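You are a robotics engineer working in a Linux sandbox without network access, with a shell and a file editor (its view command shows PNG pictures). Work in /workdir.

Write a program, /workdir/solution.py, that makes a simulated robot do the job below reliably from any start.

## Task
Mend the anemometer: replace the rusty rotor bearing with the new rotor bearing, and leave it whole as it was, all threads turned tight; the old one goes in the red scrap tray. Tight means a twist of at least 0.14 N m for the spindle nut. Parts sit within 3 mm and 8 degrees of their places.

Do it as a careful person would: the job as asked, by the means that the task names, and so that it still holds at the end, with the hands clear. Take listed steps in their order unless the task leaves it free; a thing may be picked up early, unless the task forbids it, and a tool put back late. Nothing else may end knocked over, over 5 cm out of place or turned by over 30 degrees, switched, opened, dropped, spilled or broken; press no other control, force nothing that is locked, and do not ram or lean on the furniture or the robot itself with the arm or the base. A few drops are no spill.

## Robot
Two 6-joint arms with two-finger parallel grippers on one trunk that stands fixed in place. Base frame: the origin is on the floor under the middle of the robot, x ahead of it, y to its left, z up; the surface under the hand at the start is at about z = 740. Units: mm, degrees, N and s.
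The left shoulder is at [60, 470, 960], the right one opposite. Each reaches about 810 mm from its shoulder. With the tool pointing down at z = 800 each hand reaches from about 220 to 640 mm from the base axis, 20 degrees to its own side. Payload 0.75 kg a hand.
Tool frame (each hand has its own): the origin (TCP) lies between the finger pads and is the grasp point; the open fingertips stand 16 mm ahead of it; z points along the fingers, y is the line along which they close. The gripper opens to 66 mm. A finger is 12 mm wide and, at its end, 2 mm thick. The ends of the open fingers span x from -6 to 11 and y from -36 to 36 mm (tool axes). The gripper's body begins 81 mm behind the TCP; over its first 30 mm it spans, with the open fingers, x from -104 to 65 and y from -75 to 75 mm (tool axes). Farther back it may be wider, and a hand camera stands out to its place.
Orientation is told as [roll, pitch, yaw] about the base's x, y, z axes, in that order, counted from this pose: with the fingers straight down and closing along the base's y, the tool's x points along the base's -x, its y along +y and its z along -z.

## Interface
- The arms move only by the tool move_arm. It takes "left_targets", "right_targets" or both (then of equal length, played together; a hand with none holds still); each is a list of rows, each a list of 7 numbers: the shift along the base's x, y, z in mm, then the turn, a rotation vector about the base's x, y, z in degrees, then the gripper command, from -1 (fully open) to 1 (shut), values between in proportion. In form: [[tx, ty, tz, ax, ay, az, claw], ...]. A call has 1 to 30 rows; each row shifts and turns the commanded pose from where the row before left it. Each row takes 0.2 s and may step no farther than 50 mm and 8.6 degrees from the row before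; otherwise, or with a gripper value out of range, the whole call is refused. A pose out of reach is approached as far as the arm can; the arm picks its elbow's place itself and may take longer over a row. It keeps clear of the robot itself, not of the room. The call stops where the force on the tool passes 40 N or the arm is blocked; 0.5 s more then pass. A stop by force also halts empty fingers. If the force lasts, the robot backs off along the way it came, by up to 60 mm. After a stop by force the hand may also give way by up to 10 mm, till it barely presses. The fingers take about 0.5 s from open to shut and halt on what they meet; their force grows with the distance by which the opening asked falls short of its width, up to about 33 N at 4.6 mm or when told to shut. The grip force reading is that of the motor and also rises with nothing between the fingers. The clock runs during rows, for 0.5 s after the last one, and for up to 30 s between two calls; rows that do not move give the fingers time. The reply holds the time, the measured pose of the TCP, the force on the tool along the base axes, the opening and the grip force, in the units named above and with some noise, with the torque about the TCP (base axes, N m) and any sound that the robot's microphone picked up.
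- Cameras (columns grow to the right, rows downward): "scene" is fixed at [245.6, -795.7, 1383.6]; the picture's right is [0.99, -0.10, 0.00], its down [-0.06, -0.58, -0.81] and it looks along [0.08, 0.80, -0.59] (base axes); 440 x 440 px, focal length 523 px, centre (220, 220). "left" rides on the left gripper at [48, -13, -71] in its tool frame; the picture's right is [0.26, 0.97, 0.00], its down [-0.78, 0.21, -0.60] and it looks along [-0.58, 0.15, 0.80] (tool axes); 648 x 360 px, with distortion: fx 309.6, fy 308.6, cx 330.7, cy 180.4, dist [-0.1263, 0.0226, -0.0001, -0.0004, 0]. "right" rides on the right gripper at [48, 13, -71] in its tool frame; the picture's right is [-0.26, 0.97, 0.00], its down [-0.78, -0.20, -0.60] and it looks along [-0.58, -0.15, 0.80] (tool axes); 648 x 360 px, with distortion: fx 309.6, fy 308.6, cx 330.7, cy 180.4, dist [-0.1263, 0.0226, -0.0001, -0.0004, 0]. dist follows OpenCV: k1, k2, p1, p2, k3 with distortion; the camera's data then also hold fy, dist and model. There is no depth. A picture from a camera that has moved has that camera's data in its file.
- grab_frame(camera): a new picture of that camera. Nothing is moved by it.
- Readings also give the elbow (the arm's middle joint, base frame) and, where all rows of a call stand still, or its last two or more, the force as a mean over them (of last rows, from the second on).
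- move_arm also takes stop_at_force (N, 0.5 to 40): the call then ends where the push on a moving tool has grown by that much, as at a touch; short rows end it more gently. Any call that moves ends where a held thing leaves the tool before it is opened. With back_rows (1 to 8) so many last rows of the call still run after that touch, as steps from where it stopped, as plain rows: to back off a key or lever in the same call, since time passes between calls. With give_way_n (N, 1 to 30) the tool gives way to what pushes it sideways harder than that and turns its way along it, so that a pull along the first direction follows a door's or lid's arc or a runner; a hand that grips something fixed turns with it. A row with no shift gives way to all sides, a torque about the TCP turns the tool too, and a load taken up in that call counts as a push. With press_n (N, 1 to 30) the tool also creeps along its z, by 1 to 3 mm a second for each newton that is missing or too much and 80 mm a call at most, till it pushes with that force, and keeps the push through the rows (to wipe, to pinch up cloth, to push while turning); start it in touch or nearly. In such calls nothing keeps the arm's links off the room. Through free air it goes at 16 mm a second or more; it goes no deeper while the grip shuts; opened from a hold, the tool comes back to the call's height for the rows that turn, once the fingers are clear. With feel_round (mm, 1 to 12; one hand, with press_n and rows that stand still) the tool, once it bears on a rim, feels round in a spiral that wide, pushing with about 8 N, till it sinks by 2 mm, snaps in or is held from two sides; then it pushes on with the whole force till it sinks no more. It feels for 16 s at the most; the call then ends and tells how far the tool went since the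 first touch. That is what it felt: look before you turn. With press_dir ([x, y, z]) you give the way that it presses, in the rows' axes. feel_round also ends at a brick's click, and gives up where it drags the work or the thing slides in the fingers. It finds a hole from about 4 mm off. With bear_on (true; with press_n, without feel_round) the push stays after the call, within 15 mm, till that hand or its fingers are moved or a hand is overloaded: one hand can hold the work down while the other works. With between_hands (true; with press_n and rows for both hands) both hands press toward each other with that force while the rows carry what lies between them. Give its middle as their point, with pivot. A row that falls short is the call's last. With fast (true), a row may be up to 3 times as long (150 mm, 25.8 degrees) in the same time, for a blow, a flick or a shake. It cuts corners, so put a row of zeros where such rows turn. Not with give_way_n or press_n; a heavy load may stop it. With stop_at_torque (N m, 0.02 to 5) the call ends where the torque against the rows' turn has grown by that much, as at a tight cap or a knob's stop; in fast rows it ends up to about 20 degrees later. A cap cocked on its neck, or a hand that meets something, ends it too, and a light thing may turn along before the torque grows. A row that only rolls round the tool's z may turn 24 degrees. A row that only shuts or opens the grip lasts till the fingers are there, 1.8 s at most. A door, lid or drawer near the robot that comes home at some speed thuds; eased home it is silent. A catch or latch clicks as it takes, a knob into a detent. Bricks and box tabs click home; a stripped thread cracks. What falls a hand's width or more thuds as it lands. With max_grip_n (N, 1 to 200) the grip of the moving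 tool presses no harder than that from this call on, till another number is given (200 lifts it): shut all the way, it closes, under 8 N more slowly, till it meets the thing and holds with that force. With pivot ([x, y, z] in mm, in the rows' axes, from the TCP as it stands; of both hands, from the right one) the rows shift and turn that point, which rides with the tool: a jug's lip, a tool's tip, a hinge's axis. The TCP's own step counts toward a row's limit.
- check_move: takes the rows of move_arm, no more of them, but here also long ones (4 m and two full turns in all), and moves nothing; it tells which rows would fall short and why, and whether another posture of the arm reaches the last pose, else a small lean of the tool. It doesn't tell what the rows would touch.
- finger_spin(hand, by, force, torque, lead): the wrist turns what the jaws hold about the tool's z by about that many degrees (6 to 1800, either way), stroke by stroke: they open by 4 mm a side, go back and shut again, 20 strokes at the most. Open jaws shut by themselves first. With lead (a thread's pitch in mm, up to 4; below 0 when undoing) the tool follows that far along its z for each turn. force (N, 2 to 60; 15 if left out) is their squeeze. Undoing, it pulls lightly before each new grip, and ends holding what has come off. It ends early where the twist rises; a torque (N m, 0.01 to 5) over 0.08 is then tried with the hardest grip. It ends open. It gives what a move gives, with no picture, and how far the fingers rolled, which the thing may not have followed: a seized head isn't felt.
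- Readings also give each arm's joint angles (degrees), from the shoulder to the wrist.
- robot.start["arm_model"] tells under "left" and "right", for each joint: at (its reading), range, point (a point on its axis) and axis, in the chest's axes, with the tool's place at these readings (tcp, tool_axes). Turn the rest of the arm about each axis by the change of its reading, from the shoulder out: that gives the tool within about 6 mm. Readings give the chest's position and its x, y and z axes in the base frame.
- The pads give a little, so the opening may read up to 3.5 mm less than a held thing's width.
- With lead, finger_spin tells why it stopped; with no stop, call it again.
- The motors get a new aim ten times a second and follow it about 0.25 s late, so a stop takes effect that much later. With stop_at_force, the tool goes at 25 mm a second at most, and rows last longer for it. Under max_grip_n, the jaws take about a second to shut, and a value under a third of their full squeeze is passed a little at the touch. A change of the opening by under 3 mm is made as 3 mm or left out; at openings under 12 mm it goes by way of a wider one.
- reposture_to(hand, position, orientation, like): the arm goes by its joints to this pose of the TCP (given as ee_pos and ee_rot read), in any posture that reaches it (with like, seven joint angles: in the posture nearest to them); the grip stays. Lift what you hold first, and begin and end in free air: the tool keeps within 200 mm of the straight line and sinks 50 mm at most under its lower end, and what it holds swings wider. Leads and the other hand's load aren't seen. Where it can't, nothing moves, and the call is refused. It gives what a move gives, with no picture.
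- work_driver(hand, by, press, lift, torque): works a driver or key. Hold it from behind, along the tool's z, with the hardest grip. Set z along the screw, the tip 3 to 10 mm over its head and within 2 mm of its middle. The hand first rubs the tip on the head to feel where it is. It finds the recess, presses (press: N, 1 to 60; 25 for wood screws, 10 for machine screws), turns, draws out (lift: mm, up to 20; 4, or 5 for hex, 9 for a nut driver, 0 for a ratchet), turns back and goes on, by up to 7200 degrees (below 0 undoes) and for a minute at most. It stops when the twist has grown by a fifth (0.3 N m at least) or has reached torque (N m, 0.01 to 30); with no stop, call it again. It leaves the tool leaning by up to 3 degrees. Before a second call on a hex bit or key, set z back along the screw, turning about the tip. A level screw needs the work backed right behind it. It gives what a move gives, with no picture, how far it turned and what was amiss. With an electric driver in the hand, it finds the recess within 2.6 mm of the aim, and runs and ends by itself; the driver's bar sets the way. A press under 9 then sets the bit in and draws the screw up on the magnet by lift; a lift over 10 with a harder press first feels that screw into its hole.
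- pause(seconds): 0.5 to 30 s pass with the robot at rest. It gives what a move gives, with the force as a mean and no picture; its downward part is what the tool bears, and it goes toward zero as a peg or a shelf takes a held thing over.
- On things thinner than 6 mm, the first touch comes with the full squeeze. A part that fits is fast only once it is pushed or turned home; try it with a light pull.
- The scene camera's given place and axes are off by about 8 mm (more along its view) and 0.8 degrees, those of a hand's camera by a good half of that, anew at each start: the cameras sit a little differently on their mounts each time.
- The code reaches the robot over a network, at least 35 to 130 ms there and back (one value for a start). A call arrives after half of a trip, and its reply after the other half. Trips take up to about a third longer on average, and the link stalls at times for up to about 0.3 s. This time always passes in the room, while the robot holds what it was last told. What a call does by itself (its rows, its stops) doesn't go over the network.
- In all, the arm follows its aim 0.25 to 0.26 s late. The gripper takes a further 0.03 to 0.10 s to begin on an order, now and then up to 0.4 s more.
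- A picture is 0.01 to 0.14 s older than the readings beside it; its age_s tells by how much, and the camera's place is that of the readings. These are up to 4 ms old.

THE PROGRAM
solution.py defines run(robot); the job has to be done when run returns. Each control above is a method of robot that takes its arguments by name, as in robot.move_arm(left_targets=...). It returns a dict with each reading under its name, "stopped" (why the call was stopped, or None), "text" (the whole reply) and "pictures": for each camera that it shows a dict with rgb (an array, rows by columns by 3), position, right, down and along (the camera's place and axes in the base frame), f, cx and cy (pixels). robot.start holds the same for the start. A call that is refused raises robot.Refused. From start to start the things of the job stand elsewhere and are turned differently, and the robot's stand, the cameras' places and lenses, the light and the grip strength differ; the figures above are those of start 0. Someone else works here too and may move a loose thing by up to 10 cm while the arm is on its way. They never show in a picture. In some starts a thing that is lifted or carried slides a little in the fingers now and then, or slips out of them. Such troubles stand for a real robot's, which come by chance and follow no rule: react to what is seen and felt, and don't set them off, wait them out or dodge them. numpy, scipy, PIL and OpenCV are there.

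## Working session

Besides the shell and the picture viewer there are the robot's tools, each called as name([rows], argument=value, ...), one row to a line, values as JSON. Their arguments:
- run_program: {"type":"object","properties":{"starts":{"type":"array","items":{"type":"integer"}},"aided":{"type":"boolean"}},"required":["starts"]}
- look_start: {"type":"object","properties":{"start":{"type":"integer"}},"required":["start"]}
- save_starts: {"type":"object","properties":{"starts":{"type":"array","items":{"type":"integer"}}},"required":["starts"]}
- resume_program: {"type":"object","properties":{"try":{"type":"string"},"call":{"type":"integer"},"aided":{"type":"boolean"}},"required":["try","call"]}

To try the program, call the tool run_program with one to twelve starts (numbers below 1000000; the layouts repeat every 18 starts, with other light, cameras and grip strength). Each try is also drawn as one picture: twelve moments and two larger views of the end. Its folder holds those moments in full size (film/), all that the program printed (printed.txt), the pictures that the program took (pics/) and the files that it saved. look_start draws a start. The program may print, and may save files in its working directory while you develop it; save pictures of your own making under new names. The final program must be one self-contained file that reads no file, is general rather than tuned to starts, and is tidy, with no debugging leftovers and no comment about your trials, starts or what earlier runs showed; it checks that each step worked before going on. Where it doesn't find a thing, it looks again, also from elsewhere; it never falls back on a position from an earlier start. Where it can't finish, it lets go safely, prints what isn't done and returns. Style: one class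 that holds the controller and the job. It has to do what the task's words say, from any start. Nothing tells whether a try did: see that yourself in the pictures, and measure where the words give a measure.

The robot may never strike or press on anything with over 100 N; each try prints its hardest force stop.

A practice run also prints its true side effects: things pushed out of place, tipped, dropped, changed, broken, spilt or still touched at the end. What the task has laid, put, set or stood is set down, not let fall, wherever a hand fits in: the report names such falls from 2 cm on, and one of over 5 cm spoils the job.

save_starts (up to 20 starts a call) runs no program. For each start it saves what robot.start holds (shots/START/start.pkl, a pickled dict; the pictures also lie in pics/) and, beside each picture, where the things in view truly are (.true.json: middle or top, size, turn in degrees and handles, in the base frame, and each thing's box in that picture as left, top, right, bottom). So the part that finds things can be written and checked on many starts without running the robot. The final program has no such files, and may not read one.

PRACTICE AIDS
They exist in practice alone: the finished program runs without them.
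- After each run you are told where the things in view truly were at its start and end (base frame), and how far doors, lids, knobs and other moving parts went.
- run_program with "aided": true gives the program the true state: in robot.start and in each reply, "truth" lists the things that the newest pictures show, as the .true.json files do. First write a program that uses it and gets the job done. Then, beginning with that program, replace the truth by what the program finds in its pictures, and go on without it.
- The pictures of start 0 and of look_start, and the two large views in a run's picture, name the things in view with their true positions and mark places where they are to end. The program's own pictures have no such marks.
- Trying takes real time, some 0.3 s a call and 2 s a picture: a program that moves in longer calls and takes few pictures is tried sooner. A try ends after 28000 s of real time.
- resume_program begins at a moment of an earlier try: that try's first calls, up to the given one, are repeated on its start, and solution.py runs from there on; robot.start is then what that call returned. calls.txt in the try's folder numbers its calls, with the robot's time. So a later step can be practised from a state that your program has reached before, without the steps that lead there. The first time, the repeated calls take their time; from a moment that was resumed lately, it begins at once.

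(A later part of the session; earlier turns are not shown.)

run_program(starts=[112,113,114,115,116,117,118,119,120,121,122,123])

```text
start 112: the program ran to its end; ended at 788 s after 587 calls; force stops 0; side effects: none; picture: runs/050_start112/film.png
truly, at the start (base frame, mm): new rotor bearing middle [326.0, -186.0, 757.0], turned 165.0 degrees; cup rotor middle [447.0, -79.0, 836.0], turned -90.0 degrees; rain cowl middle [450.0, -60.0, 853.0], turned -90.0 degrees; spindle nut middle [450.0, -60.0, 870.0], turned -90.0 degrees; rusty rotor bearing middle [450.0, -60.0, 819.0], turned -90.0 degrees; red scrap tray inside top [490.0, -320.0, 754.0], turned -90.0 degrees; anemometer body middle [450.0, -60.0, 811.0], turned -90.0 degrees; anemometer kit board middle [420.0, -60.0, 749.0], turned -90.0 degrees; scrap tray middle [490.0, -320.0, 764.0], turned -90.0 degrees; anemometer leaflet middle [726.0, -188.0, 873.0], turned -84.0 degrees
truly, at the end (base frame, mm): new rotor bearing middle [450.0, -61.0, 819.0], turned 163.0 degrees; cup rotor middle [446.0, -79.0, 836.0], turned -92.0 degrees; rain cowl middle [450.0, -60.0, 853.0], turned -2.0 degrees; spindle nut middle [450.0, -60.0, 870.0], turned 110.0 degrees; rusty rotor bearing middle [491.0, -319.0, 761.0], turned -137.0 degrees; red scrap tray inside top [490.0, -320.0, 754.0], turned -90.0 degrees; anemometer body middle [450.0, -60.0, 811.0], turned -91.0 degrees; anemometer kit board middle [420.0, -60.0, 749.0], turned -90.0 degrees; anemometer leaflet middle [726.0, -188.0, 873.0], turned -84.0 degrees; scrap tray middle [490.0, -320.0, 764.0], turned -90.0 degrees
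The anemometer has its new bearing, the nut is tight and the rusty bearing is in the tray.

start 113: the program ran to its end; ended at 821 s after 588 calls; force stops 0; side effects: none; picture: runs/050_start113/film.png
truly, at the start (base frame, mm): new rotor bearing middle [465.0, -165.0, 757.0], turned 164.0 degrees; cup rotor middle [397.0, -79.0, 836.0], turned -90.0 degrees; rain cowl middle [400.0, -60.0, 853.0], turned -90.0 degrees; spindle nut middle [400.0, -60.0, 870.0], turned -90.0 degrees; rusty rotor bearing middle [400.0, -60.0, 819.0], turned -90.0 degrees; red scrap tray inside top [440.0, -320.0, 754.0], turned -90.0 degrees; anemometer body middle [400.0, -60.0, 811.0], turned -90.0 degrees; anemometer kit board middle [370.0, -60.0, 749.0], turned -90.0 degrees; anemometer leaflet middle [696.0, -2.0, 873.0], turned -82.0 degrees; scrap tray middle [440.0, -320.0, 764.0], turned -90.0 degrees
truly, at the end (base frame, mm): new rotor bearing middle [399.0, -61.0, 819.0], turned 176.0 degrees; cup rotor middle [396.0, -80.0, 836.0], turned -90.0 degrees; rain cowl middle [399.0, -61.0, 853.0], turned -87.0 degrees; spindle nut middle [399.0, -61.0, 870.0], turned 114.0 degrees; rusty rotor bearing middle [441.0, -318.0, 761.0], turned -150.0 degrees; red scrap tray inside top [440.0, -320.0, 754.0], turned -90.0 degrees; anemometer body middle [399.0, -61.0, 811.0], turned -90.0 degrees; anemometer kit board middle [370.0, -60.0, 749.0], turned -90.0 degrees; anemometer leaflet middle [696.0, -2.0, 873.0], turned -82.0 degrees; scrap tray middle [440.0, -320.0, 764.0], turned -90.0 degrees; orange t-shirt middle [582.0, 463.0, 784.0], its own corners (two of the hem, then the upper outer ends) [[574.0, 557.0, 744.0], [602.0,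 453.0, 742.0], [453.0, 544.0, 752.0], [642.0, 532.0, 741.0]], the middle of its top edge [550.0, 353.0, 744.0], 12% lying open
The anemometer has its new bearing, the nut is tight and the rusty bearing is in the tray.

start 114: the program ran to its end; ended at 821 s after 622 calls; force stops 0; side effects: none; picture: runs/050_start114/film.png
truly, at the start (base frame, mm): new rotor bearing middle [286.0, -246.0, 757.0], turned -102.0 degrees; cup rotor middle [397.0, -129.0, 836.0], turned -90.0 degrees; rain cowl middle [400.0, -110.0, 853.0], turned -90.0 degrees; spindle nut middle [400.0, -110.0, 870.0], turned -90.0 degrees; rusty rotor bearing middle [400.0, -110.0, 819.0], turned -90.0 degrees; red scrap tray inside top [437.0, -278.0, 754.0], turned -69.0 degrees; anemometer body middle [400.0, -110.0, 811.0], turned -90.0 degrees; anemometer kit board middle [370.0, -110.0, 749.0], turned -90.0 degrees; scrap tray middle [437.0, -278.0, 764.0], turned -69.0 degrees; anemometer leaflet middle [680.0, -215.0, 873.0], turned -96.0 degrees
truly, at the end (base frame, mm): new rotor bearing middle [400.0, -110.0, 819.0], turned -99.0 degrees; cup rotor middle [396.0, -129.0, 836.0], turned -90.0 degrees; rain cowl middle [399.0, -110.0, 853.0], turned -91.0 degrees; spindle nut middle [399.0, -111.0, 870.0], turned 139.0 degrees; rusty rotor bearing middle [437.0, -277.0, 761.0], turned -116.0 degrees; red scrap tray inside top [437.0, -278.0, 754.0], turned -69.0 degrees; anemometer body middle [399.0, -111.0, 811.0], turned -91.0 degrees; anemometer kit board middle [370.0, -110.0, 749.0], turned -90.0 degrees; scrap tray middle [437.0, -278.0, 764.0], turned -69.0 degrees; anemometer leaflet middle [680.0, -215.0, 873.0], turned -96.0 degrees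; orange t-shirt middle [583.0, 413.0, 784.0], its own corners (two of the hem, then the upper outer ends) [[574.0, 507.0, 744.0], [602.0, 403.0, 742.0], [454.0, 494.0, 752.0], [642.0, 482.0, 741.0]], the middle of its top edge [550.0, 303.0, 744.0], 12% lying open
The anemometer has its new bearing, the nut is tight and the rusty bearing is in the tray.

start 115: the program ran to its end; ended at 812 s after 581 calls; force stops 0; side effects: none; picture: runs/050_start115/film.png
truly, at the start (base frame, mm): new rotor bearing middle [323.0, -190.0, 757.0], turned 112.0 degrees; cup rotor middle [447.0, -79.0, 836.0], turned -90.0 degrees; rain cowl middle [450.0, -60.0, 853.0], turned -90.0 degrees; spindle nut middle [450.0, -60.0, 870.0], turned -90.0 degrees; rusty rotor bearing middle [450.0, -60.0, 819.0], turned -90.0 degrees; red scrap tray inside top [417.0, -301.0, 754.0], turned -160.0 degrees; anemometer body middle [450.0, -60.0, 811.0], turned -90.0 degrees; anemometer kit board middle [420.0, -60.0, 749.0], turned -90.0 degrees; scrap tray middle [417.0, -301.0, 764.0], turned -160.0 degrees
truly, at the end (base frame, mm): new rotor bearing middle [450.0, -60.0, 819.0], turned 109.0 degrees; cup rotor middle [446.0, -79.0, 836.0], turned -92.0 degrees; rain cowl middle [450.0, -60.0, 853.0], turned -74.0 degrees; spindle nut middle [449.0, -60.0, 870.0], turned 133.0 degrees; rusty rotor bearing middle [416.0, -301.0, 761.0], turned -26.0 degrees; red scrap tray inside top [417.0, -301.0, 754.0], turned -160.0 degrees; anemometer body middle [449.0, -60.0, 811.0], turned -90.0 degrees; anemometer kit board middle [420.0, -60.0, 749.0], turned -90.0 degrees; anemometer leaflet middle [730.0, -57.0, 873.0], turned -85.0 degrees; scrap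 tray middle [417.0, -301.0, 764.0], turned -160.0 degrees
The anemometer has its new bearing, the nut is tight and the rusty bearing is in the tray.

start 116: the program ran to its end; ended at 766 s after 575 calls; force stops 0; side effects: none; picture: runs/050_start116/film.png
truly, at the start (base frame, mm): new rotor bearing middle [306.0, -212.0, 757.0], turned -164.0 degrees; cup rotor middle [447.0, -79.0, 836.0], turned -90.0 degrees; rain cowl middle [450.0, -60.0, 853.0], turned -90.0 degrees; spindle nut middle [450.0, -60.0, 870.0], turned -90.0 degrees; rusty rotor bearing middle [450.0, -60.0, 819.0], turned -90.0 degrees; red scrap tray inside top [459.0, -226.0, 754.0], turned -93.0 degrees; scrap tray middle [459.0, -226.0, 764.0], turned -93.0 degrees; anemometer body middle [450.0, -60.0, 811.0], turned -90.0 degrees; anemometer kit board middle [420.0, -60.0, 749.0], turned -90.0 degrees; anemometer leaflet middle [724.0, -123.0, 873.0], turned -92.0 degrees
truly, at the end (base frame, mm): new rotor bearing middle [450.0, -60.0, 819.0], turned -164.0 degrees; cup rotor middle [446.0, -79.0, 836.0], turned -91.0 degrees; rain cowl middle [450.0, -60.0, 853.0], turned -89.0 degrees; spindle nut middle [449.0, -60.0, 870.0], turned 133.0 degrees; rusty rotor bearing middle [457.0, -225.0, 761.0], turned -139.0 degrees; red scrap tray inside top [459.0, -226.0, 754.0], turned -93.0 degrees; anemometer body middle [449.0, -60.0, 811.0], turned -90.0 degrees; anemometer kit board middle [420.0, -60.0, 749.0], turned -90.0 degrees; scrap tray middle [459.0, -226.0, 764.0], turned -93.0 degrees; anemometer leaflet middle [724.0, -123.0, 873.0], turned -92.0 degrees
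The anemometer has its new bearing, the nut is tight and the rusty bearing is in the tray.

start 117: the program ran to its end; ended at 835 s after 586 calls; force stops 0; side effects: none; picture: runs/050_start117/film.png
truly, at the start (base frame, mm): new rotor bearing middle [363.0, -172.0, 757.0], turned -54.0 degrees; cup rotor middle [447.0, -79.0, 836.0], turned -90.0 degrees; rain cowl middle [450.0, -60.0, 853.0], turned -90.0 degrees; spindle nut middle [450.0, -60.0, 870.0], turned -90.0 degrees; rusty rotor bearing middle [450.0, -60.0, 819.0], turned -90.0 degrees; red scrap tray inside top [463.0, -247.0, 754.0], turned 96.0 degrees; anemometer body middle [450.0, -60.0, 811.0], turned -90.0 degrees; anemometer kit board middle [420.0, -60.0, 749.0], turned -90.0 degrees; scrap tray middle [463.0, -247.0, 764.0], turned 96.0 degrees
truly, at the end (base frame, mm): new rotor bearing middle [450.0, -60.0, 819.0], turned -64.0 degrees; cup rotor middle [446.0, -79.0, 836.0], turned -90.0 degrees; rain cowl middle [450.0, -60.0, 853.0], turned -90.0 degrees; spindle nut middle [450.0, -60.0, 870.0], turned 110.0 degrees; rusty rotor bearing middle [460.0, -247.0, 761.0], turned -130.0 degrees; red scrap tray inside top [463.0, -247.0, 754.0], turned 96.0 degrees; anemometer body middle [450.0, -60.0, 811.0], turned -91.0 degrees; anemometer kit board middle [420.0, -60.0, 749.0], turned -90.0 degrees; scrap tray middle [463.0, -247.0, 764.0], turned 96.0 degrees; anemometer leaflet middle [718.0, -127.0, 873.0], turned -90.0 degrees
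The anemometer has its new bearing, the nut is tight and the rusty bearing is in the tray.

start 118: the program ran to its end; ended at 803 s after 583 calls; force stops 0; side effects: none; picture: runs/050_start118/film.png
truly, at the start (base frame, mm): new rotor bearing middle [357.0, -217.0, 757.0], turned 144.0 degrees; cup rotor middle [447.0, -79.0, 836.0], turned -90.0 degrees; rain cowl middle [450.0, -60.0, 853.0], turned -90.0 degrees; spindle nut middle [450.0, -60.0, 870.0], turned -90.0 degrees; rusty rotor bearing middle [450.0, -60.0, 819.0], turned -90.0 degrees; red scrap tray inside top [490.0, -320.0, 754.0], turned -90.0 degrees; anemometer body middle [450.0, -60.0, 811.0], turned -90.0 degrees; anemometer kit board middle [420.0, -60.0, 749.0], turned -90.0 degrees; anemometer leaflet middle [703.0, 0.0, 873.0], turned -90.0 degrees; scrap tray middle [490.0, -320.0, 764.0], turned -90.0 degrees
truly, at the end (base frame, mm): new rotor bearing middle [451.0, -61.0, 819.0], turned 149.0 degrees; cup rotor middle [447.0, -79.0, 836.0], turned -90.0 degrees; rain cowl middle [451.0, -60.0, 853.0], turned -91.0 degrees; spindle nut middle [450.0, -60.0, 870.0], turned 140.0 degrees; rusty rotor bearing middle [491.0, -320.0, 761.0], turned -137.0 degrees; red scrap tray inside top [490.0, -320.0, 754.0], turned -90.0 degrees; anemometer body middle [450.0, -60.0, 811.0], turned -91.0 degrees; anemometer kit board middle [420.0, -60.0, 749.0], turned -90.0 degrees; anemometer leaflet middle [703.0, 0.0, 873.0], turned -90.0 degrees; scrap tray middle [490.0, -320.0, 764.0], turned -90.0 degrees
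The anemometer has its new bearing, the nut is tight and the rusty bearing is in the tray.

start 119: the program ran to its end; ended at 981 s after 729 calls; force stops 0; side effects: none; picture: runs/050_start119/film.png
truly, at the start (base frame, mm): new rotor bearing middle [310.0, -173.0, 757.0], turned 23.0 degrees; cup rotor middle [447.0, -79.0, 836.0], turned -90.0 degrees; rain cowl middle [450.0, -60.0, 853.0], turned -90.0 degrees; spindle nut middle [450.0, -60.0, 870.0], turned -90.0 degrees; rusty rotor bearing middle [450.0, -60.0, 819.0], turned -90.0 degrees; red scrap tray inside top [490.0, -320.0, 754.0], turned -90.0 degrees; anemometer body middle [450.0, -60.0, 811.0], turned -90.0 degrees; anemometer kit board middle [420.0, -60.0, 749.0], turned -90.0 degrees; scrap tray middle [490.0, -320.0, 764.0], turned -90.0 degrees
truly, at the end (base frame, mm): new rotor bearing middle [379.0, -161.0, 757.0], turned -49.0 degrees; cup rotor middle [341.0, -338.0, 771.0], turned -176.0 degrees; rain cowl middle [321.0, -250.0, 757.0], turned -96.0 degrees; spindle nut middle [331.0, -99.0, 760.0], turned 32.0 degrees; rusty rotor bearing middle [490.0, -319.0, 761.0], turned -137.0 degrees; red scrap tray inside top [490.0, -320.0, 754.0], turned -90.0 degrees; anemometer body middle [447.0, -60.0, 815.0], turned 179.0 degrees; anemometer kit board middle [420.0, -60.0, 749.0], turned -90.0 degrees; scrap tray middle [490.0, -320.0, 764.0], turned -90.0 degrees; anemometer leaflet middle [716.0, 47.0, 873.0], turned -93.0 degrees
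Stopped because the new bearing cannot be taken up the right way. Not done: the new bearing is not fitted; the rotor is not fitted; the cowl is not fitted; the nut is not fitted.

start 120: the program ran to its end; ended at 763 s after 564 calls; force stops 0; side effects: none; picture: runs/050_start120/film.png
truly, at the start (base frame, mm): new rotor bearing middle [485.0, -184.0, 757.0], turned 56.0 degrees; cup rotor middle [447.0, -79.0, 836.0], turned -90.0 degrees; rain cowl middle [450.0, -60.0, 853.0], turned -90.0 degrees; spindle nut middle [450.0, -60.0, 870.0], turned -90.0 degrees; rusty rotor bearing middle [450.0, -60.0, 819.0], turned -90.0 degrees; red scrap tray inside top [374.0, -251.0, 754.0], turned -169.0 degrees; anemometer body middle [450.0, -60.0, 811.0], turned -90.0 degrees; anemometer kit board middle [420.0, -60.0, 749.0], turned -90.0 degrees; scrap tray middle [374.0, -251.0, 764.0], turned -169.0 degrees; anemometer leaflet middle [734.0, 30.0, 873.0], turned -93.0 degrees
truly, at the end (base frame, mm): new rotor bearing middle [450.0, -60.0, 819.0], turned 69.0 degrees; cup rotor middle [446.0, -79.0, 836.0], turned -90.0 degrees; rain cowl middle [450.0, -60.0, 853.0], turned -96.0 degrees; spindle nut middle [450.0, -60.0, 870.0], turned 125.0 degrees; rusty rotor bearing middle [376.0, -250.0, 761.0], turned -35.0 degrees; red scrap tray inside top [374.0, -251.0, 754.0], turned -169.0 degrees; anemometer body middle [450.0, -60.0, 811.0], turned -91.0 degrees; anemometer kit board middle [420.0, -60.0, 749.0], turned -90.0 degrees; scrap tray middle [374.0, -251.0, 764.0], turned -169.0 degrees; anemometer leaflet middle [734.0, 30.0, 873.0], turned -93.0 degrees
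The anemometer has its new bearing, the nut is tight and the rusty bearing is in the tray.

start 121: the program ran to its end; ended at 753 s after 552 calls; force stops 0; side effects: none; picture: runs/050_start121/film.png
truly, at the start (base frame, mm): new rotor bearing middle [359.0, -178.0, 757.0], turned -124.0 degrees; cup rotor middle [447.0, -79.0, 836.0], turned -90.0 degrees; rain cowl middle [450.0, -60.0, 853.0], turned -90.0 degrees; spindle nut middle [450.0, -60.0, 870.0], turned -90.0 degrees; rusty rotor bearing middle [450.0, -60.0, 819.0], turned -90.0 degrees; red scrap tray inside top [391.0, -294.0, 754.0], turned -49.0 degrees; anemometer body middle [450.0, -60.0, 811.0], turned -90.0 degrees; anemometer kit board middle [420.0, -60.0, 749.0], turned -90.0 degrees; scrap tray middle [391.0, -294.0, 764.0], turned -49.0 degrees
truly, at the end (base frame, mm): new rotor bearing middle [450.0, -60.0, 819.0], turned -121.0 degrees; cup rotor middle [436.0, -48.0, 836.0], turned 149.0 degrees; rain cowl middle [450.0, -60.0, 853.0], turned -89.0 degrees; spindle nut middle [450.0, -60.0, 870.0], turned -170.0 degrees; rusty rotor bearing middle [390.0, -294.0, 761.0], turned -94.0 degrees; red scrap tray inside top [391.0, -294.0, 754.0], turned -49.0 degrees; anemometer body middle [450.0, -60.0, 811.0], turned -90.0 degrees; anemometer kit board middle [420.0, -60.0, 749.0], turned -90.0 degrees; anemometer leaflet middle [735.0, -83.0, 873.0], turned -92.0 degrees; scrap tray middle [391.0, -294.0, 764.0], turned -49.0 degrees
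The anemometer has its new bearing, the nut is tight and the rusty bearing is in the tray.

start 122: the program ran to its end; ended at 878 s after 593 calls; force stops 0; side effects: none; picture: runs/050_start122/film.png
truly, at the start (base frame, mm): new rotor bearing middle [526.0, 165.0, 757.0], turned -68.0 degrees; cup rotor middle [442.0, 260.0, 836.0], turned -45.0 degrees; rain cowl middle [431.0, 276.0, 853.0], turned -45.0 degrees; spindle nut middle [431.0, 276.0, 870.0], turned -45.0 degrees; rusty rotor bearing middle [431.0, 276.0, 819.0], turned -45.0 degrees; red scrap tray inside top [458.0, 42.0, 754.0], turned -131.0 degrees; wire brush middle [658.0, -445.0, 870.0], turned -135.0 degrees; anemometer body middle [431.0, 276.0, 811.0], turned -45.0 degrees; anemometer kit board middle [410.0, 255.0, 749.0], turned -45.0 degrees; anemometer leaflet middle [666.0, 473.0, 873.0], turned -63.0 degrees; base plate middle [778.0, -566.0, 856.0], turned -135.0 degrees
truly, at the end (base frame, mm): new rotor bearing middle [430.0, 277.0, 819.0], turned -62.0 degrees; cup rotor middle [442.0, 261.0, 836.0], turned -45.0 degrees; rain cowl middle [431.0, 276.0, 853.0], turned -45.0 degrees; spindle nut middle [430.0, 276.0, 870.0], turned -172.0 degrees; rusty rotor bearing middle [459.0, 41.0, 761.0], turned -59.0 degrees; red scrap tray inside top [458.0, 43.0, 754.0], turned -131.0 degrees; anemometer body middle [430.0, 276.0, 811.0], turned -45.0 degrees; anemometer kit board middle [410.0, 255.0, 749.0], turned -45.0 degrees; scrap tray middle [458.0, 43.0, 764.0], turned -131.0 degrees; anemometer leaflet middle [666.0, 473.0, 873.0], turned -63.0 degrees; wire brush middle [658.0, -445.0, 870.0], turned -135.0 degrees
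The anemometer has its new bearing, the nut is tight and the rusty bearing is in the tray.

start 123: the program ran to its end; ended at 899 s after 629 calls; force stops 0; side effects: none; picture: runs/050_start123/film.png
truly, at the start (base frame, mm): new rotor bearing middle [381.0, -194.0, 757.0], turned -52.0 degrees; cup rotor middle [397.0, -79.0, 836.0], turned -90.0 degrees; rain cowl middle [400.0, -60.0, 853.0], turned -90.0 degrees; spindle nut middle [400.0, -60.0, 870.0], turned -90.0 degrees; rusty rotor bearing middle [400.0, -60.0, 819.0], turned -90.0 degrees; red scrap tray inside top [440.0, -320.0, 754.0], turned -90.0 degrees; anemometer body middle [400.0, -60.0, 811.0], turned -90.0 degrees; anemometer kit board middle [370.0, -60.0, 749.0], turned -90.0 degrees; scrap tray middle [440.0, -320.0, 764.0], turned -90.0 degrees; anemometer leaflet middle [677.0, -132.0, 873.0], turned -84.0 degrees
truly, at the end (base frame, mm): new rotor bearing middle [400.0, -60.0, 819.0], turned -42.0 degrees; cup rotor middle [397.0, -80.0, 836.0], turned -90.0 degrees; rain cowl middle [400.0, -61.0, 853.0], turned -55.0 degrees; spindle nut middle [399.0, -61.0, 870.0], turned -133.0 degrees; rusty rotor bearing middle [440.0, -320.0, 761.0], turned -150.0 degrees; red scrap tray inside top [440.0, -320.0, 754.0], turned -90.0 degrees; anemometer body middle [399.0, -61.0, 811.0], turned -91.0 degrees; anemometer kit board middle [370.0, -60.0, 749.0], turned -90.0 degrees; anemometer leaflet middle [677.0, -132.0, 873.0], turned -84.0 degrees; scrap tray middle [440.0, -320.0, 764.0], turned -90.0 degrees; orange t-shirt middle [583.0, 463.0, 784.0], its own corners (two of the hem, then the upper outer ends) [[574.0, 557.0, 744.0], [602.0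, 453.0, 742.0], [454.0, 544.0, 752.0], [642.0, 532.0, 741.0]], the middle of its top edge [550.0, 353.0, 744.0], 12% lying open
The anemometer has its new bearing, the nut is tight and the rusty bearing is in the tray.
```

View /workdir/runs/050_start119/film.png

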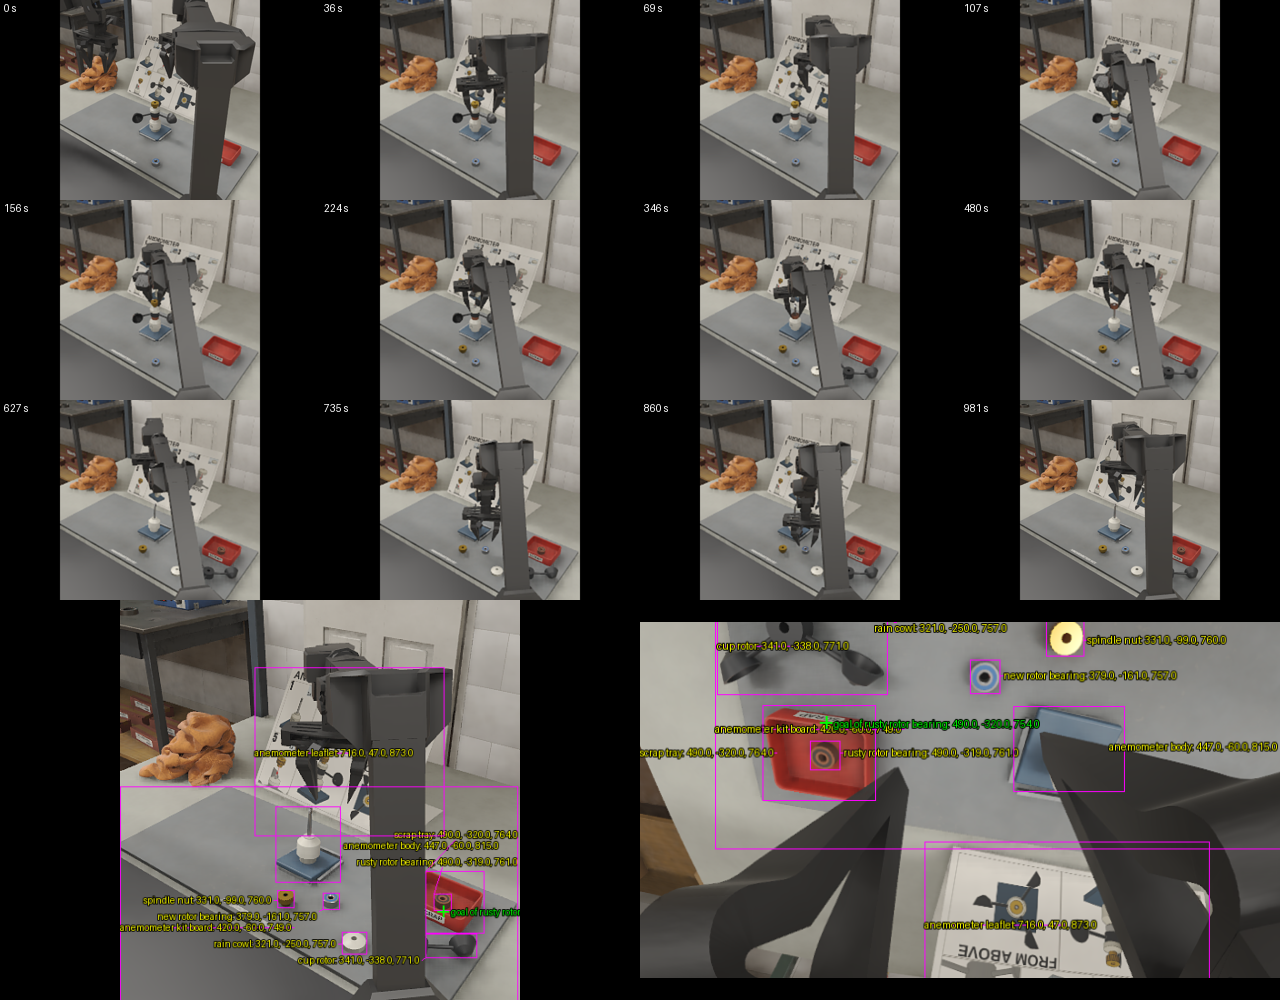

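```bash
cd /workdir; ls runs/050_start119 | head; ls runs/050_start119/pics | wc -l; sed -n 1,5p runs/050_start119/calls.txt; sed -n 520,1000p solution.py
```

```text
calls.txt
film
film.png
pics
printed.txt
solution.py
218
1 3.5 s move_arm
2 5.6 s move_arm
3 5.8 s grab_frame
4 17.5 s reposture_to
5 18.4 s move_arm

def rays_of(view, pixels):
    """Directions in the base frame in which these pixels look."""
    pixels = np.asarray(pixels, float)
    rays = np.concatenate([(pixels - view.centre) / view.focal, np.ones_like(pixels[..., :1])], -1)
    for _ in range(12):
        rays[..., :2] += (pixels - project(view, rays)) / view.focal
    return unit(rays @ view.pose[:3, :3].T)


def at_height(view, pixels, height):
    rays, eye = rays_of(view, pixels), view.pose[:3, 3]
    return eye + rays * (height - eye[2]) / np.minimum(rays[..., 2:], -1e-3)


def sample(image, pixels):
    grid = np.float32(pixels).reshape(len(pixels), -1, 2)
    values = cv2.remap(image, grid, None, cv2.INTER_LINEAR, borderMode=cv2.BORDER_REPLICATE)
    return values.reshape(pixels.shape[:-1] + image.shape[2:])


def in_sight(view, pixels):
    rows, columns = view.hidden.shape
    u, v = np.moveaxis(np.clip(pixels, -1, 10000).astype(int), -1, 0)
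    inside = (u > 3) & (u < columns - 4) & (v > 3) & (v < rows - 4)
    return inside & (view.hidden[np.clip(v, 0, rows - 1), np.clip(u, 0, columns - 1)] == 0)


def hide(view, points, margin=3):
    """Leave out of all fits what lies behind the hull of these points of the base frame."""
    hull = cv2.convexHull(np.int32(np.clip(pixels_of(view, points), -3000, 3000)))
    cv2.fillConvexPoly(view.hidden, hull, 1)
    cv2.polylines(view.hidden, [hull], True, 1, 2 * margin)


def without(view, *things):
    """The same view with these things, each a shape and its pose, left out, but for slabs that others may lie on."""
    view = SimpleNamespace(**{**vars(view), "hidden": view.hidden.copy()})
    for shape, pose in things:
        for solid in shape:
            points = apply(pose, outline_of([solid]))
            if isinstance(solid, Cone) and apply(inverse(view.pose), points)[:, 2].min() > 10:
                hide(view, points)
    return view


def lay_out(view, edges, pose):
    """Where the edges of a thing at this pose fall in the picture, and their normals there."""
    pixels = pixels_of(view, apply(pose, edges.points))
    along = unit(pixels_of(view, apply(pose, edges.points + 0.1 * edges.tangents)) - pixels)
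    normals = np.stack([-along[:, 1], along[:, 0]], 1)
    ahead = pixels_of(view, apply(pose, edges.points + 0.1 * edges.across)) - pixels
    return pixels, along, normals * np.sign((ahead * normals).sum(1))[:, None]


def edge_strength(slopes, contrast):
    """How well slopes of brightness and warmth match the contrast that is expected."""
    bright, warm = contrast[..., 0], contrast[..., 1]
    unsigned = np.where(warm == 0, 1.0, 0.4) * np.abs(slopes[..., 0])
    return np.where(bright == 0, unsigned, bright * slopes[..., 0]) + warm * slopes[..., 1]


def nearest_edges(view, pixels, along, normals, contrast, reach):
    """How far along each normal the picture's edge lies, and whether there is one."""
    steps = np.arange(-reach - 1, reach + 1.01, 0.5)
    line = pixels[:, None] + steps[None, :, None] * normals[:, None]
    tones = np.mean([sample(view.tones, line + k * along[:, None]) for k in (-1, 0, 1)], axis=0)
    strength = edge_strength(tones[:, 2:] - tones[:, :-2], contrast[:, None])
    before, here, after, steps = strength[:, :-2], strength[:, 1:-1], strength[:, 2:], steps[2:-2]
    peak = (here >= before) & (here > after) & (here > 5)
    merit = np.where(peak, np.sqrt(np.abs(here)) * np.exp(-0.5 * (steps / reach) ** 2), 0)
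    best = (np.arange(len(pixels)), merit.argmax(1))
    bend = np.minimum(before[best] - 2 * here[best] + after[best], -1e-6)
    return steps[best[1]] + 0.25 * np.clip((before[best] - after[best]) / bend, -1, 1), peak[best]


def is_large(shape):
    return isinstance(shape, list) and (len(shape) > 9 or isinstance(shape[0], Slab))


def edges_for(view, shape, pose, step):
    """A shape is a list of solids, or edges that are the same from everywhere."""
    if isinstance(shape, list):
        return visible_edges(shape, apply(inverse(pose), view.pose[:3, 3]), step, view.ground)
    return shape


def fit(view, shape, pose, prior, reaches=(6, 4, 3, 2, 2), expected=None):
    """Move the shape from this pose till its edges lie on the picture's.

    The prior is the information about the expected pose, in the thing's own axes. The result
    holds the pose, the share of edge points that met an edge, the share that was in sight, and
    the information that the picture gave.
    """
    expected = pose if expected is None else expected
    result = SimpleNamespace(pose=pose, match=0.0, shown=0.0, information=np.zeros((6, 6)))
    for reach in reaches:
        edges = edges_for(view, shape, pose, 1.5 if is_large(shape) else 0.8)
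        pixels, along, normals = lay_out(view, edges, pose)
        shown = in_sight(view, pixels)
        if shown.sum() < 15:
            return result
        pixels, along, normals, points = pixels[shown], along[shown], normals[shown], edges.points[shown]
        distance, found = nearest_edges(view, pixels, along, normals, edges.contrast[shown], reach)
        nudges = np.diag([1e-2] * 3 + [1e-4] * 3)
        jacobian = np.transpose([
            ((pixels_of(view, apply(pose @ twist(nudge), points)) - pixels) * normals).sum(1) / nudge.max()
            for nudge in nudges])
        pull, step = prior @ offset(inverse(pose) @ expected, np.eye(4)), np.zeros(6)
        for _ in range(6):
            residual = distance - jacobian @ step
            weight = found / (1 + (4 * residual / reach) ** 2) / reach
            information = jacobian.T @ (jacobian * weight[:, None])
            step = np.linalg.solve(information + prior, jacobian.T @ (weight * distance) + pull)
        pose = pose @ twist(step)
    close = found & (np.abs(distance - jacobian @ step) < 0.8)
    return SimpleNamespace(pose=pose, match=close.mean(), shown=shown.mean(), information=information)


def surface_points(view, shape, pose, count):
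    """Where a grid of sight lines meets the thing, and the stuff there."""
    outline = pixels_of(view, apply(pose, outline_of(shape, 10)))
    grid = np.stack(np.meshgrid(*np.linspace(outline.min(0), outline.max(0), count).T), -1).reshape(-1, 2)
    eye, rays = view.pose[:3, 3], rays_of(view, grid)
    hits = np.array([first_hit(solid, apply(inverse(pose), eye), rays @ pose[:3, :3]) for solid in shape])
    met = np.isfinite(hits.min(0))
    return eye + rays[met] * hits.min(0)[met, None], np.array([solid.stuff for solid in shape])[hits.argmin(0)[met]]


def looks_like(stuff, colours):
    """Whether the stuff can have these colours."""
    (usual, spread, warmth), (red, green, blue) = STUFFS[stuff], np.moveaxis(colours, -1, 0)
    bright, warm = (red + green + blue) / 3, red - blue
    if stuff not in COLOURED:
        return (np.abs(warm) < 15 + 0.1 * bright) & ((spread > 30) | (bright > 0.3 * usual) & (bright < 1.8 * usual))
    fits = (warm / warmth > 0.25 * np.minimum(1, bright / usual)) & (warm / warmth < 2.2 * bright / usual)
    if stuff in HUES:
        fits &= (green - blue > HUES[stuff][0] * warm) & (green - blue < HUES[stuff][1] * warm)
    return fits


def has_tint(shape, colours):
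    """Whether these colours are those of one of the shape's coloured stuffs."""
    tints = [looks_like(stuff, colours) for stuff in COLOURED & {solid.stuff for solid in shape}]
    return np.any(tints + [np.zeros(colours.shape[:-1], bool)], axis=0)


def may_show(shape, stuff, colours):
    """Whether this stuff of the shape can show these colours: glare whitens metal, and blur tinges what is grey."""
    if stuff in COLOURED:
        return looks_like(stuff, colours) | (STUFFS[stuff][1] > 50) & (colours.mean(-1) > 160)
    return looks_like(stuff, colours) | has_tint(shape, colours)


def stands_out(shape, colours):
    """Which of these colours, most of them the board's, may belong to the shape."""
    if COLOURED & {solid.stuff for solid in shape}:
        return has_tint(shape, colours)
    bright, stuff = colours.mean(-1), shape[0].stuff
    return looks_like(stuff, colours) & ((bright - np.median(bright)) / (STUFFS[stuff][0] - STUFFS["board"][0]) > 0.4)


def colour_shares(view, shape, pose, slides):
    """For each slide from the pose, how much of the thing would have its right colour."""
    points, stuffs = surface_points(view, shape, pose, 8)
    right, seen = np.zeros(len(slides)), np.zeros(len(slides))
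    for stuff in set(stuffs):
        pixels = pixels_of(view, points[stuffs == stuff] + slides[:, None])
        shown = in_sight(view, pixels)
        right += (may_show(shape, stuff, sample(view.rgb, pixels)) & shown).sum(1)
        seen += shown.sum(1)
    return right / np.maximum(seen, 1)


def likely_poses(view, shape, poses, radius, step, count=3):
    """Slide the shape level from each of the poses; gives the places that match the edges best."""
    tiles = int(np.ceil(radius / 40))
    half = radius / tiles
    middles = (np.arange(tiles) * 2 + 1) * half - radius
    poses = [shifted(pose, [x, y, 0]) for pose in poses for x in middles for y in middles]
    corners = half * np.array([[0, 0, 0], [1, 1, 0], [1, -1, 0], [-1, 1, 0], [-1, -1, 0]])
    if tiles > 1:
        poses = [pose for pose in poses if in_sight(view, pixels_of(view, pose[:3, 3] + corners)).any()] or poses[:1]
    distance = np.median([np.linalg.norm(pose[:3, 3] - view.pose[:3, 3]) for pose in poses])
    blur = max(1.0, 0.45 * step * view.focal[0] / distance)
    smooth = cv2.GaussianBlur(view.tones, (0, 0), blur)
    slopes = np.dstack([cv2.Sobel(smooth, -1, 1, 0), cv2.Sobel(smooth, -1, 0, 1)]) * (blur / 8)
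    line = np.arange(-half, half + step / 2, step)
    slides = np.stack(np.meshgrid(line, line, [0.0]), -1).reshape(-1, 3)
    found = []
    for pose in poses:
        edges = edges_for(view, shape, pose, 6.0 if is_large(shape) else 2.5)
        _, _, normals = lay_out(view, edges, pose)
        pixels = pixels_of(view, apply(pose, edges.points) + slides[:, None])
        shown = in_sight(view, pixels)
        if shown.any():
            slope = sample(slopes, pixels)
            strength = edge_strength(slope[..., :2] * normals[:, :1] + slope[..., 2:] * normals[:, 1:], edges.contrast)
            merit = (np.clip(strength, -10, 10) * shown).sum(1) / np.maximum(shown.sum(1), 0.6 * len(normals))
            if isinstance(shape, list) and not is_large(shape):
                merit *= np.clip(colour_shares(view, shape, pose, slides), 0.1, 0.6)
            found.append((merit.max(), shifted(pose, slides[merit.argmax()])))
    return [pose for _, pose in sorted(found, key=lambda entry: -entry[0])[:count]]


def fit_fingers(view):
    """The tool's pose in the camera's frame, from the outline of the fingers."""
    view = SimpleNamespace(**{**vars(view), "hidden": np.zeros_like(view.hidden)})
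    edges, prior = finger_edges(view.opening), beliefs(6, 0.6)
    guesses = likely_poses(view, edges, [shifted(view.tool, UP * z) for z in range(-12, 13, 3)], 12, 1.0, 2)
    best = max((fit(view, edges, pose, prior, expected=view.tool) for pose in guesses), key=lambda found: found.match)
    best.pose = inverse(view.pose) @ best.pose
    return best


def colours_agree(view, shape, pose):
    """Whether the picture has the thing's colours at this pose."""
    points, stuffs = surface_points(view, shape, pose, 40)
    pixels = pixels_of(view, points)
    shown = in_sight(view, pixels)
    if not shown.any():
        return False
    colours, stuffs = sample(view.rgb, pixels[shown]), stuffs[shown]
    if not is_large(shape) and COLOURED & {solid.stuff for solid in shape} and has_tint(shape, colours).mean() < 0.05:
        return False
    return sum(np.mean(stuffs == stuff) * may_show(shape, stuff, np.median(colours[stuffs == stuff], axis=0))
               for stuff in set(stuffs)) > 0.75


def search(view, shape, poses, radius, step, prior, count=5, reaches=(6, 4, 3, 2, 2)):
    """The best fit of the shape within the radius of these poses; None if it is not there."""
    best = None
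    for guess in likely_poses(view, shape, poses, radius, step, count):
        found = fit(view, shape, guess, prior, reaches)
        found.merit = found.match * min(1, found.shown + (0.5 if is_large(shape) and radius < 20 else 0.3))
        if (best is None or found.merit > best.merit) and colours_agree(view, shape, found.pose):
            best = found
    return best if best is not None and best.merit > 0.55 else None


# ---------------------------------------------------------------------------------------------
# The controller and the job
# ---------------------------------------------------------------------------------------------

CRUISE_HEIGHT = 170
STAND_FRONT = 262
UNDER_ROTOR = 110
BEYOND_BOARD = 40
HANDY_POSTURES = np.array([[-180, -180, -180, -64, 22, -180], [180, 180, 180, 64, 180, 180]])
MOST_LEAN = 6
STROKE = 300
TIGHTENING_TORQUE = 0.22
WIDE_REACHES = (10, 8, 6, 4, 3, 2, 2)


class Mender:
    """Drives one arm through the repair while the other waits aside.

    A step that can be tried again raises InterruptedError; RuntimeError ends the job.
    """

    def __init__(self, robot):
        self.robot = robot
        self.reply = robot.start
        self.claws = {"left": -1.0, "right": -1.0}
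        self.body = None
        self.stack = {name: frame(None, UP * PARTS[name].seat) for name in ("rusty bearing", "rotor", "cowl", "nut")}
        self.loose, self.missing, self.tumbled, self.decoys = {}, {}, set(), []
        self.held = self.grasp = None
        self.fetches = Counter()
        self.seated, self.scrapped = 0, False
        self.rotor_yaw = self.rising = self.sinking = 0.0
        self.use("right")

    # -- readings -----------------------------------------------------------------------------

    def use(self, hand):
        """Work with this hand from now on; it is not calibrated yet."""
        start = self.robot.start
        self.hand = hand
        self.side = 1 if hand == "left" else -1
        self.chain = arm_chain(start, hand)
        self.shoulder = self.chain.points[1]
        self.errors = np.zeros(6)
        self.aim = self.read_pose(self.reply)
        self.given_mount = inverse(self.read_pose(start)) @ make_view(start["pictures"][hand]).pose
        self.mount = self.given_mount

    def read(self, name):
        return self.reply[f"{self.hand}_{name}"]

    def read_pose(self, reply):
        rotation = Rotation.from_euler("xyz", reply[self.hand + "_ee_rot"], degrees=True).as_matrix()
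        return frame(rotation @ FINGERS_DOWN, reply[self.hand + "_ee_pos"])

    def joints(self):
        """The motors' angles, made finer by the reading of the tool's pose."""
        coarse = np.radians(self.read("joint angles"))[JOINTS]
        pose, jacobian = forward(self.chain, coarse)
        weights = np.r_[[10.0] * 3, [25 / DEG] * 3]
        rows = np.vstack([jacobian * weights[:, None], np.eye(6) * 5 / DEG])
        miss = np.r_[offset(self.read_pose(self.reply), pose) * weights, np.zeros(6)]
        return coarse + np.linalg.lstsq(rows, miss, rcond=None)[0]

    def lag(self):
        """How far the motors trail their aims."""
        joints = self.joints()
        aims = solve_joints(self.chain, self.aim, joints)
        return np.zeros(6) if aims is None else aims - joints

    def tool(self):
        """Where the tool truly is."""
        return forward(self.chain, self.joints() + self.errors)[0]

    def outward(self, place):
        return bearing_of(place - self.shoulder)

    def swing(self, pose):
        """How far the camera faces away from straight out."""
        return wrap(yaw_of(pose) + 180 - self.outward(pose[:3, 3]))

    def push(self):
        """How hard the tool presses down, beyond the joints' friction."""
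        return self.read("force")[2] - self.sinking

    def pull(self):
        return self.rising - self.read("force")[2]

    # -- motion -------------------------------------------------------------------------------

    def call(self, name, **arguments):
        try:
            self.reply = getattr(self.robot, name)(**arguments)
        except self.robot.Refused as refusal:
            raise InterruptedError(f"the robot refused a move: {refusal}") from refusal
        return self.reply

    def play(self, steps, **options):
        """Send shifts and rotation vectors as rows; False if the robot stopped them."""
        rows = [[*map(float, step[:3]), *map(float, np.degrees(step[3:])), self.claws[self.hand]] for step in steps]
        for first in range(0, len(rows), 30):
            reply = self.call("move_arm", **{self.hand + "_targets": rows[first:first + 30]}, **options)
            stopped = reply["stopped"] or "out of reach" in reply["text"]
            for step in steps[first:first + 30]:
                self.aim = frame(turn(step[3:]) @ self.aim[:3, :3], self.aim[:3, 3] + step[:3])
            if stopped:
                self.aim = self.read_pose(self.reply)
            self.check_hold()
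            if stopped:
                return False
        return True

    def check_hold(self):
        if self.held and self.read("gripper_width") < PARTS[self.held].width - 14:
            name = self.held
            self.lose(name)
            raise InterruptedError(f"the {name} slipped out of the fingers")

    def swing_to(self, goal):
        """Go by the joints, in free air; afterwards the commanded pose is known exactly."""
        joints = self.joints_for(goal)
        self.aim = forward(self.chain, joints)[0]
        angles = Rotation.from_matrix(self.aim[:3, :3] @ FINGERS_DOWN).as_euler("xyz", degrees=True)
        self.call("reposture_to", hand=self.hand, position=self.aim[:3, 3].tolist(), orientation=angles.tolist(),
                  like=np.insert(np.degrees(joints), 2, 0).tolist())

    def roll(self, degrees, pace=20, rise=0.0, **options):
        """Turn the last joint; positive is anticlockwise from above."""
        count = int(np.ceil(abs(degrees) / pace))
        lift = self.steps_to(self.joints(), shifted(self.tool(), UP * rise), 50)[0][0]
        step = (lift + np.r_[0, 0, 0, -self.aim[:3, 2] * degrees * DEG]) / count
        return self.play([step] * count + [np.zeros(6)] * 2, **options)

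    def set_opening(self, opening):
        claw = float(np.clip(1 - 2 * opening / FULL_OPENING, -1, 1))
        if claw != self.claws[self.hand]:
            self.claws[self.hand] = claw
            self.play([np.zeros(6)] * 3)

    def joints_for(self, goal):
        """The motors' angles at which the tool truly stands at the goal; None if out of reach."""
        near = np.radians([-self.side * self.outward(goal[:3, 3]), 25, 70, 0, 85, self.side * self.swing(goal)])
        joints, (x, _, z) = solve_joints(self.chain, goal, near), apply(goal, [[0, 0, -90], [0, 0, -190]]).T
        if joints is None or ((x < STAND_FRONT) & (z < BOARD_HEIGHT + 200)).any():
            return None
        low, high = np.degrees(self.chain.limits.T)
        low, high = np.maximum(low + [5, 3, 24, 5, 3, 5], HANDY_POSTURES[0]), np.minimum(high - 3, HANDY_POSTURES[1])
        angles = np.degrees(joints - self.errors)
        return joints - self.errors if ((angles > low) & (angles < high)).all() else None

    def within_reach(self, pose):
        """The pose, with the fingertips swung out, in or down as far as is needed to get there."""
        axis = spin(self.outward(pose[:3, 3])) @ [0, -DEG, 0]
        droop = np.cross(pose[:3, 2], -UP)
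        for share, lean in product((0, 0.25, 0.5, 1), sorted(range(-45, 46, 3), key=abs)):
            leaning = frame(turn(axis * lean) @ turn(droop * share) @ pose[:3, :3], pose[:3, 3])
            if self.joints_for(leaning) is not None:
                return leaning
        raise InterruptedError("a place is out of the arm's reach")

    def step_between(self, start, end):
        return offset(forward(self.chain, end)[0], forward(self.chain, start)[0])

    def steps_to(self, joints, goal, pace):
        """Rows that take the tool straight to the goal, and the joints there."""
        start = forward(self.chain, joints + self.errors)[0]
        way = offset(goal, start)
        count = int(max(1, np.ceil(np.linalg.norm(way[:3]) / pace), np.ceil(np.linalg.norm(way[3:]) / (7 * DEG))))
        steps, lag = [], self.lag()
        for share in np.arange(1, count + 1) / count:
            pose = frame(turn(way[3:] * share) @ start[:3, :3], start[:3, 3] + way[:3] * share)
            solved = solve_joints(self.chain, pose, joints + self.errors)
            if solved is None:
                raise InterruptedError("the way leads out of the arm's reach")
            before, joints = joints, solved - self.errors
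            steps.append(self.step_between(before + lag, joints + lag))
        return steps, joints

    def go(self, *goals, pace=25, rest=0, **options):
        """Move through the goals in straight lines."""
        joints, steps = self.joints(), []
        for goal in goals:
            more, joints = self.steps_to(joints, goal, pace)
            steps += more
        if not self.play(steps + [np.zeros(6)] * rest, **options):
            raise InterruptedError("the arm was stopped on its way")

    def aloft(self, pose):
        hanging = 45 if self.held == "rotor" and abs(upright_lean(self.grasp)) > 20 else 0
        return shifted(pose, UP * max(0, self.body[2, 3] + CRUISE_HEIGHT + hanging - pose[2, 3]))

    def travel(self, goal):
        """Rise, cross over everything on the board and come down to the goal."""
        start = self.tool()
        way = offset(goal, start)
        if np.linalg.norm(way[:2]) < 12 and np.linalg.norm(way[3:]) < 20 * DEG:
            return self.go(goal)
        ends = np.array([np.r_[self.aloft(pose)[:3, 3], self.swing(pose)] for pose in (start, goal)])
        count = int(max(np.linalg.norm(ends[1, :3] - ends[0, :3]) / 100, abs(ends[1, 3] - ends[0, 3]) / 60)) + 1
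        crossing = [tool_pose(end[:3], self.outward(end[:3]) + end[3]) for end in np.linspace(*ends, count + 1)]
        return self.go(*map(self.within_reach, [self.aloft(start), *crossing, self.aloft(goal)]), goal)

    def miss(self, goal, point):
        """What a point of the tool lacks of its place in the goal, and the tool of its orientation."""
        pose = self.tool()
        return np.r_[apply(goal, point) - apply(pose, point), offset(goal, pose)[3:]]

    def trim(self, point, shift, rotation, rise=0.0):
        """A small move of a point of the tool.

        The shift is made by the elbow and the wrist alone, as the big joints stick and then jump.
        """
        pose, jacobian = forward(self.chain, self.joints() + self.errors)
        jacobian[:3] += np.cross(jacobian[3:].T, pose[:3, :3] @ point).T
        change = np.linalg.solve(jacobian, np.r_[UP * rise, rotation])
        fine = np.linalg.solve(jacobian[:3, 2:5], shift)
        change[2:5] += fine / max(1, np.abs(fine).max() / (7 * DEG))
        aims = self.joints() + self.lag()
        step = self.step_between(aims, aims + change)
        count = int(max(np.linalg.norm(step[:3]) / 6, np.linalg.norm(step[3:]) / (5 * DEG))) + 1
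        if not self.play([step / count] * count + [np.zeros(6)]):
            raise InterruptedError("the arm met something")

    def settle(self, goal, point=np.zeros(3), across=1.0, height=2.0, tilt=1.0, tries=8):
        """Bring a point of the tool to its place in the goal against the joints' friction."""
        for _ in range(tries):
            miss = self.miss(goal, point)
            if self.push() > 8:
                miss[2] = max(miss[2], 0)
            if (np.hypot(*miss[:2]) < across and abs(miss[2]) < height and np.hypot(*miss[3:5]) < tilt * DEG
                    and abs(miss[5]) < 3 * DEG):
                return
            if np.linalg.norm(miss[:3]) > 20 or np.linalg.norm(miss[3:]) > 8 * DEG:
                self.go(goal, rest=1)
            else:
                rotation = np.r_[beyond(miss[3:5], 0.7 * tilt * DEG), beyond(miss[5:], DEG)]
                self.trim(point, 0.85 * np.r_[miss[:2], beyond(miss[2:3], height / 3)], rotation)

    # -- what is where ------------------------------------------------------------------------

    def guided(self):
```

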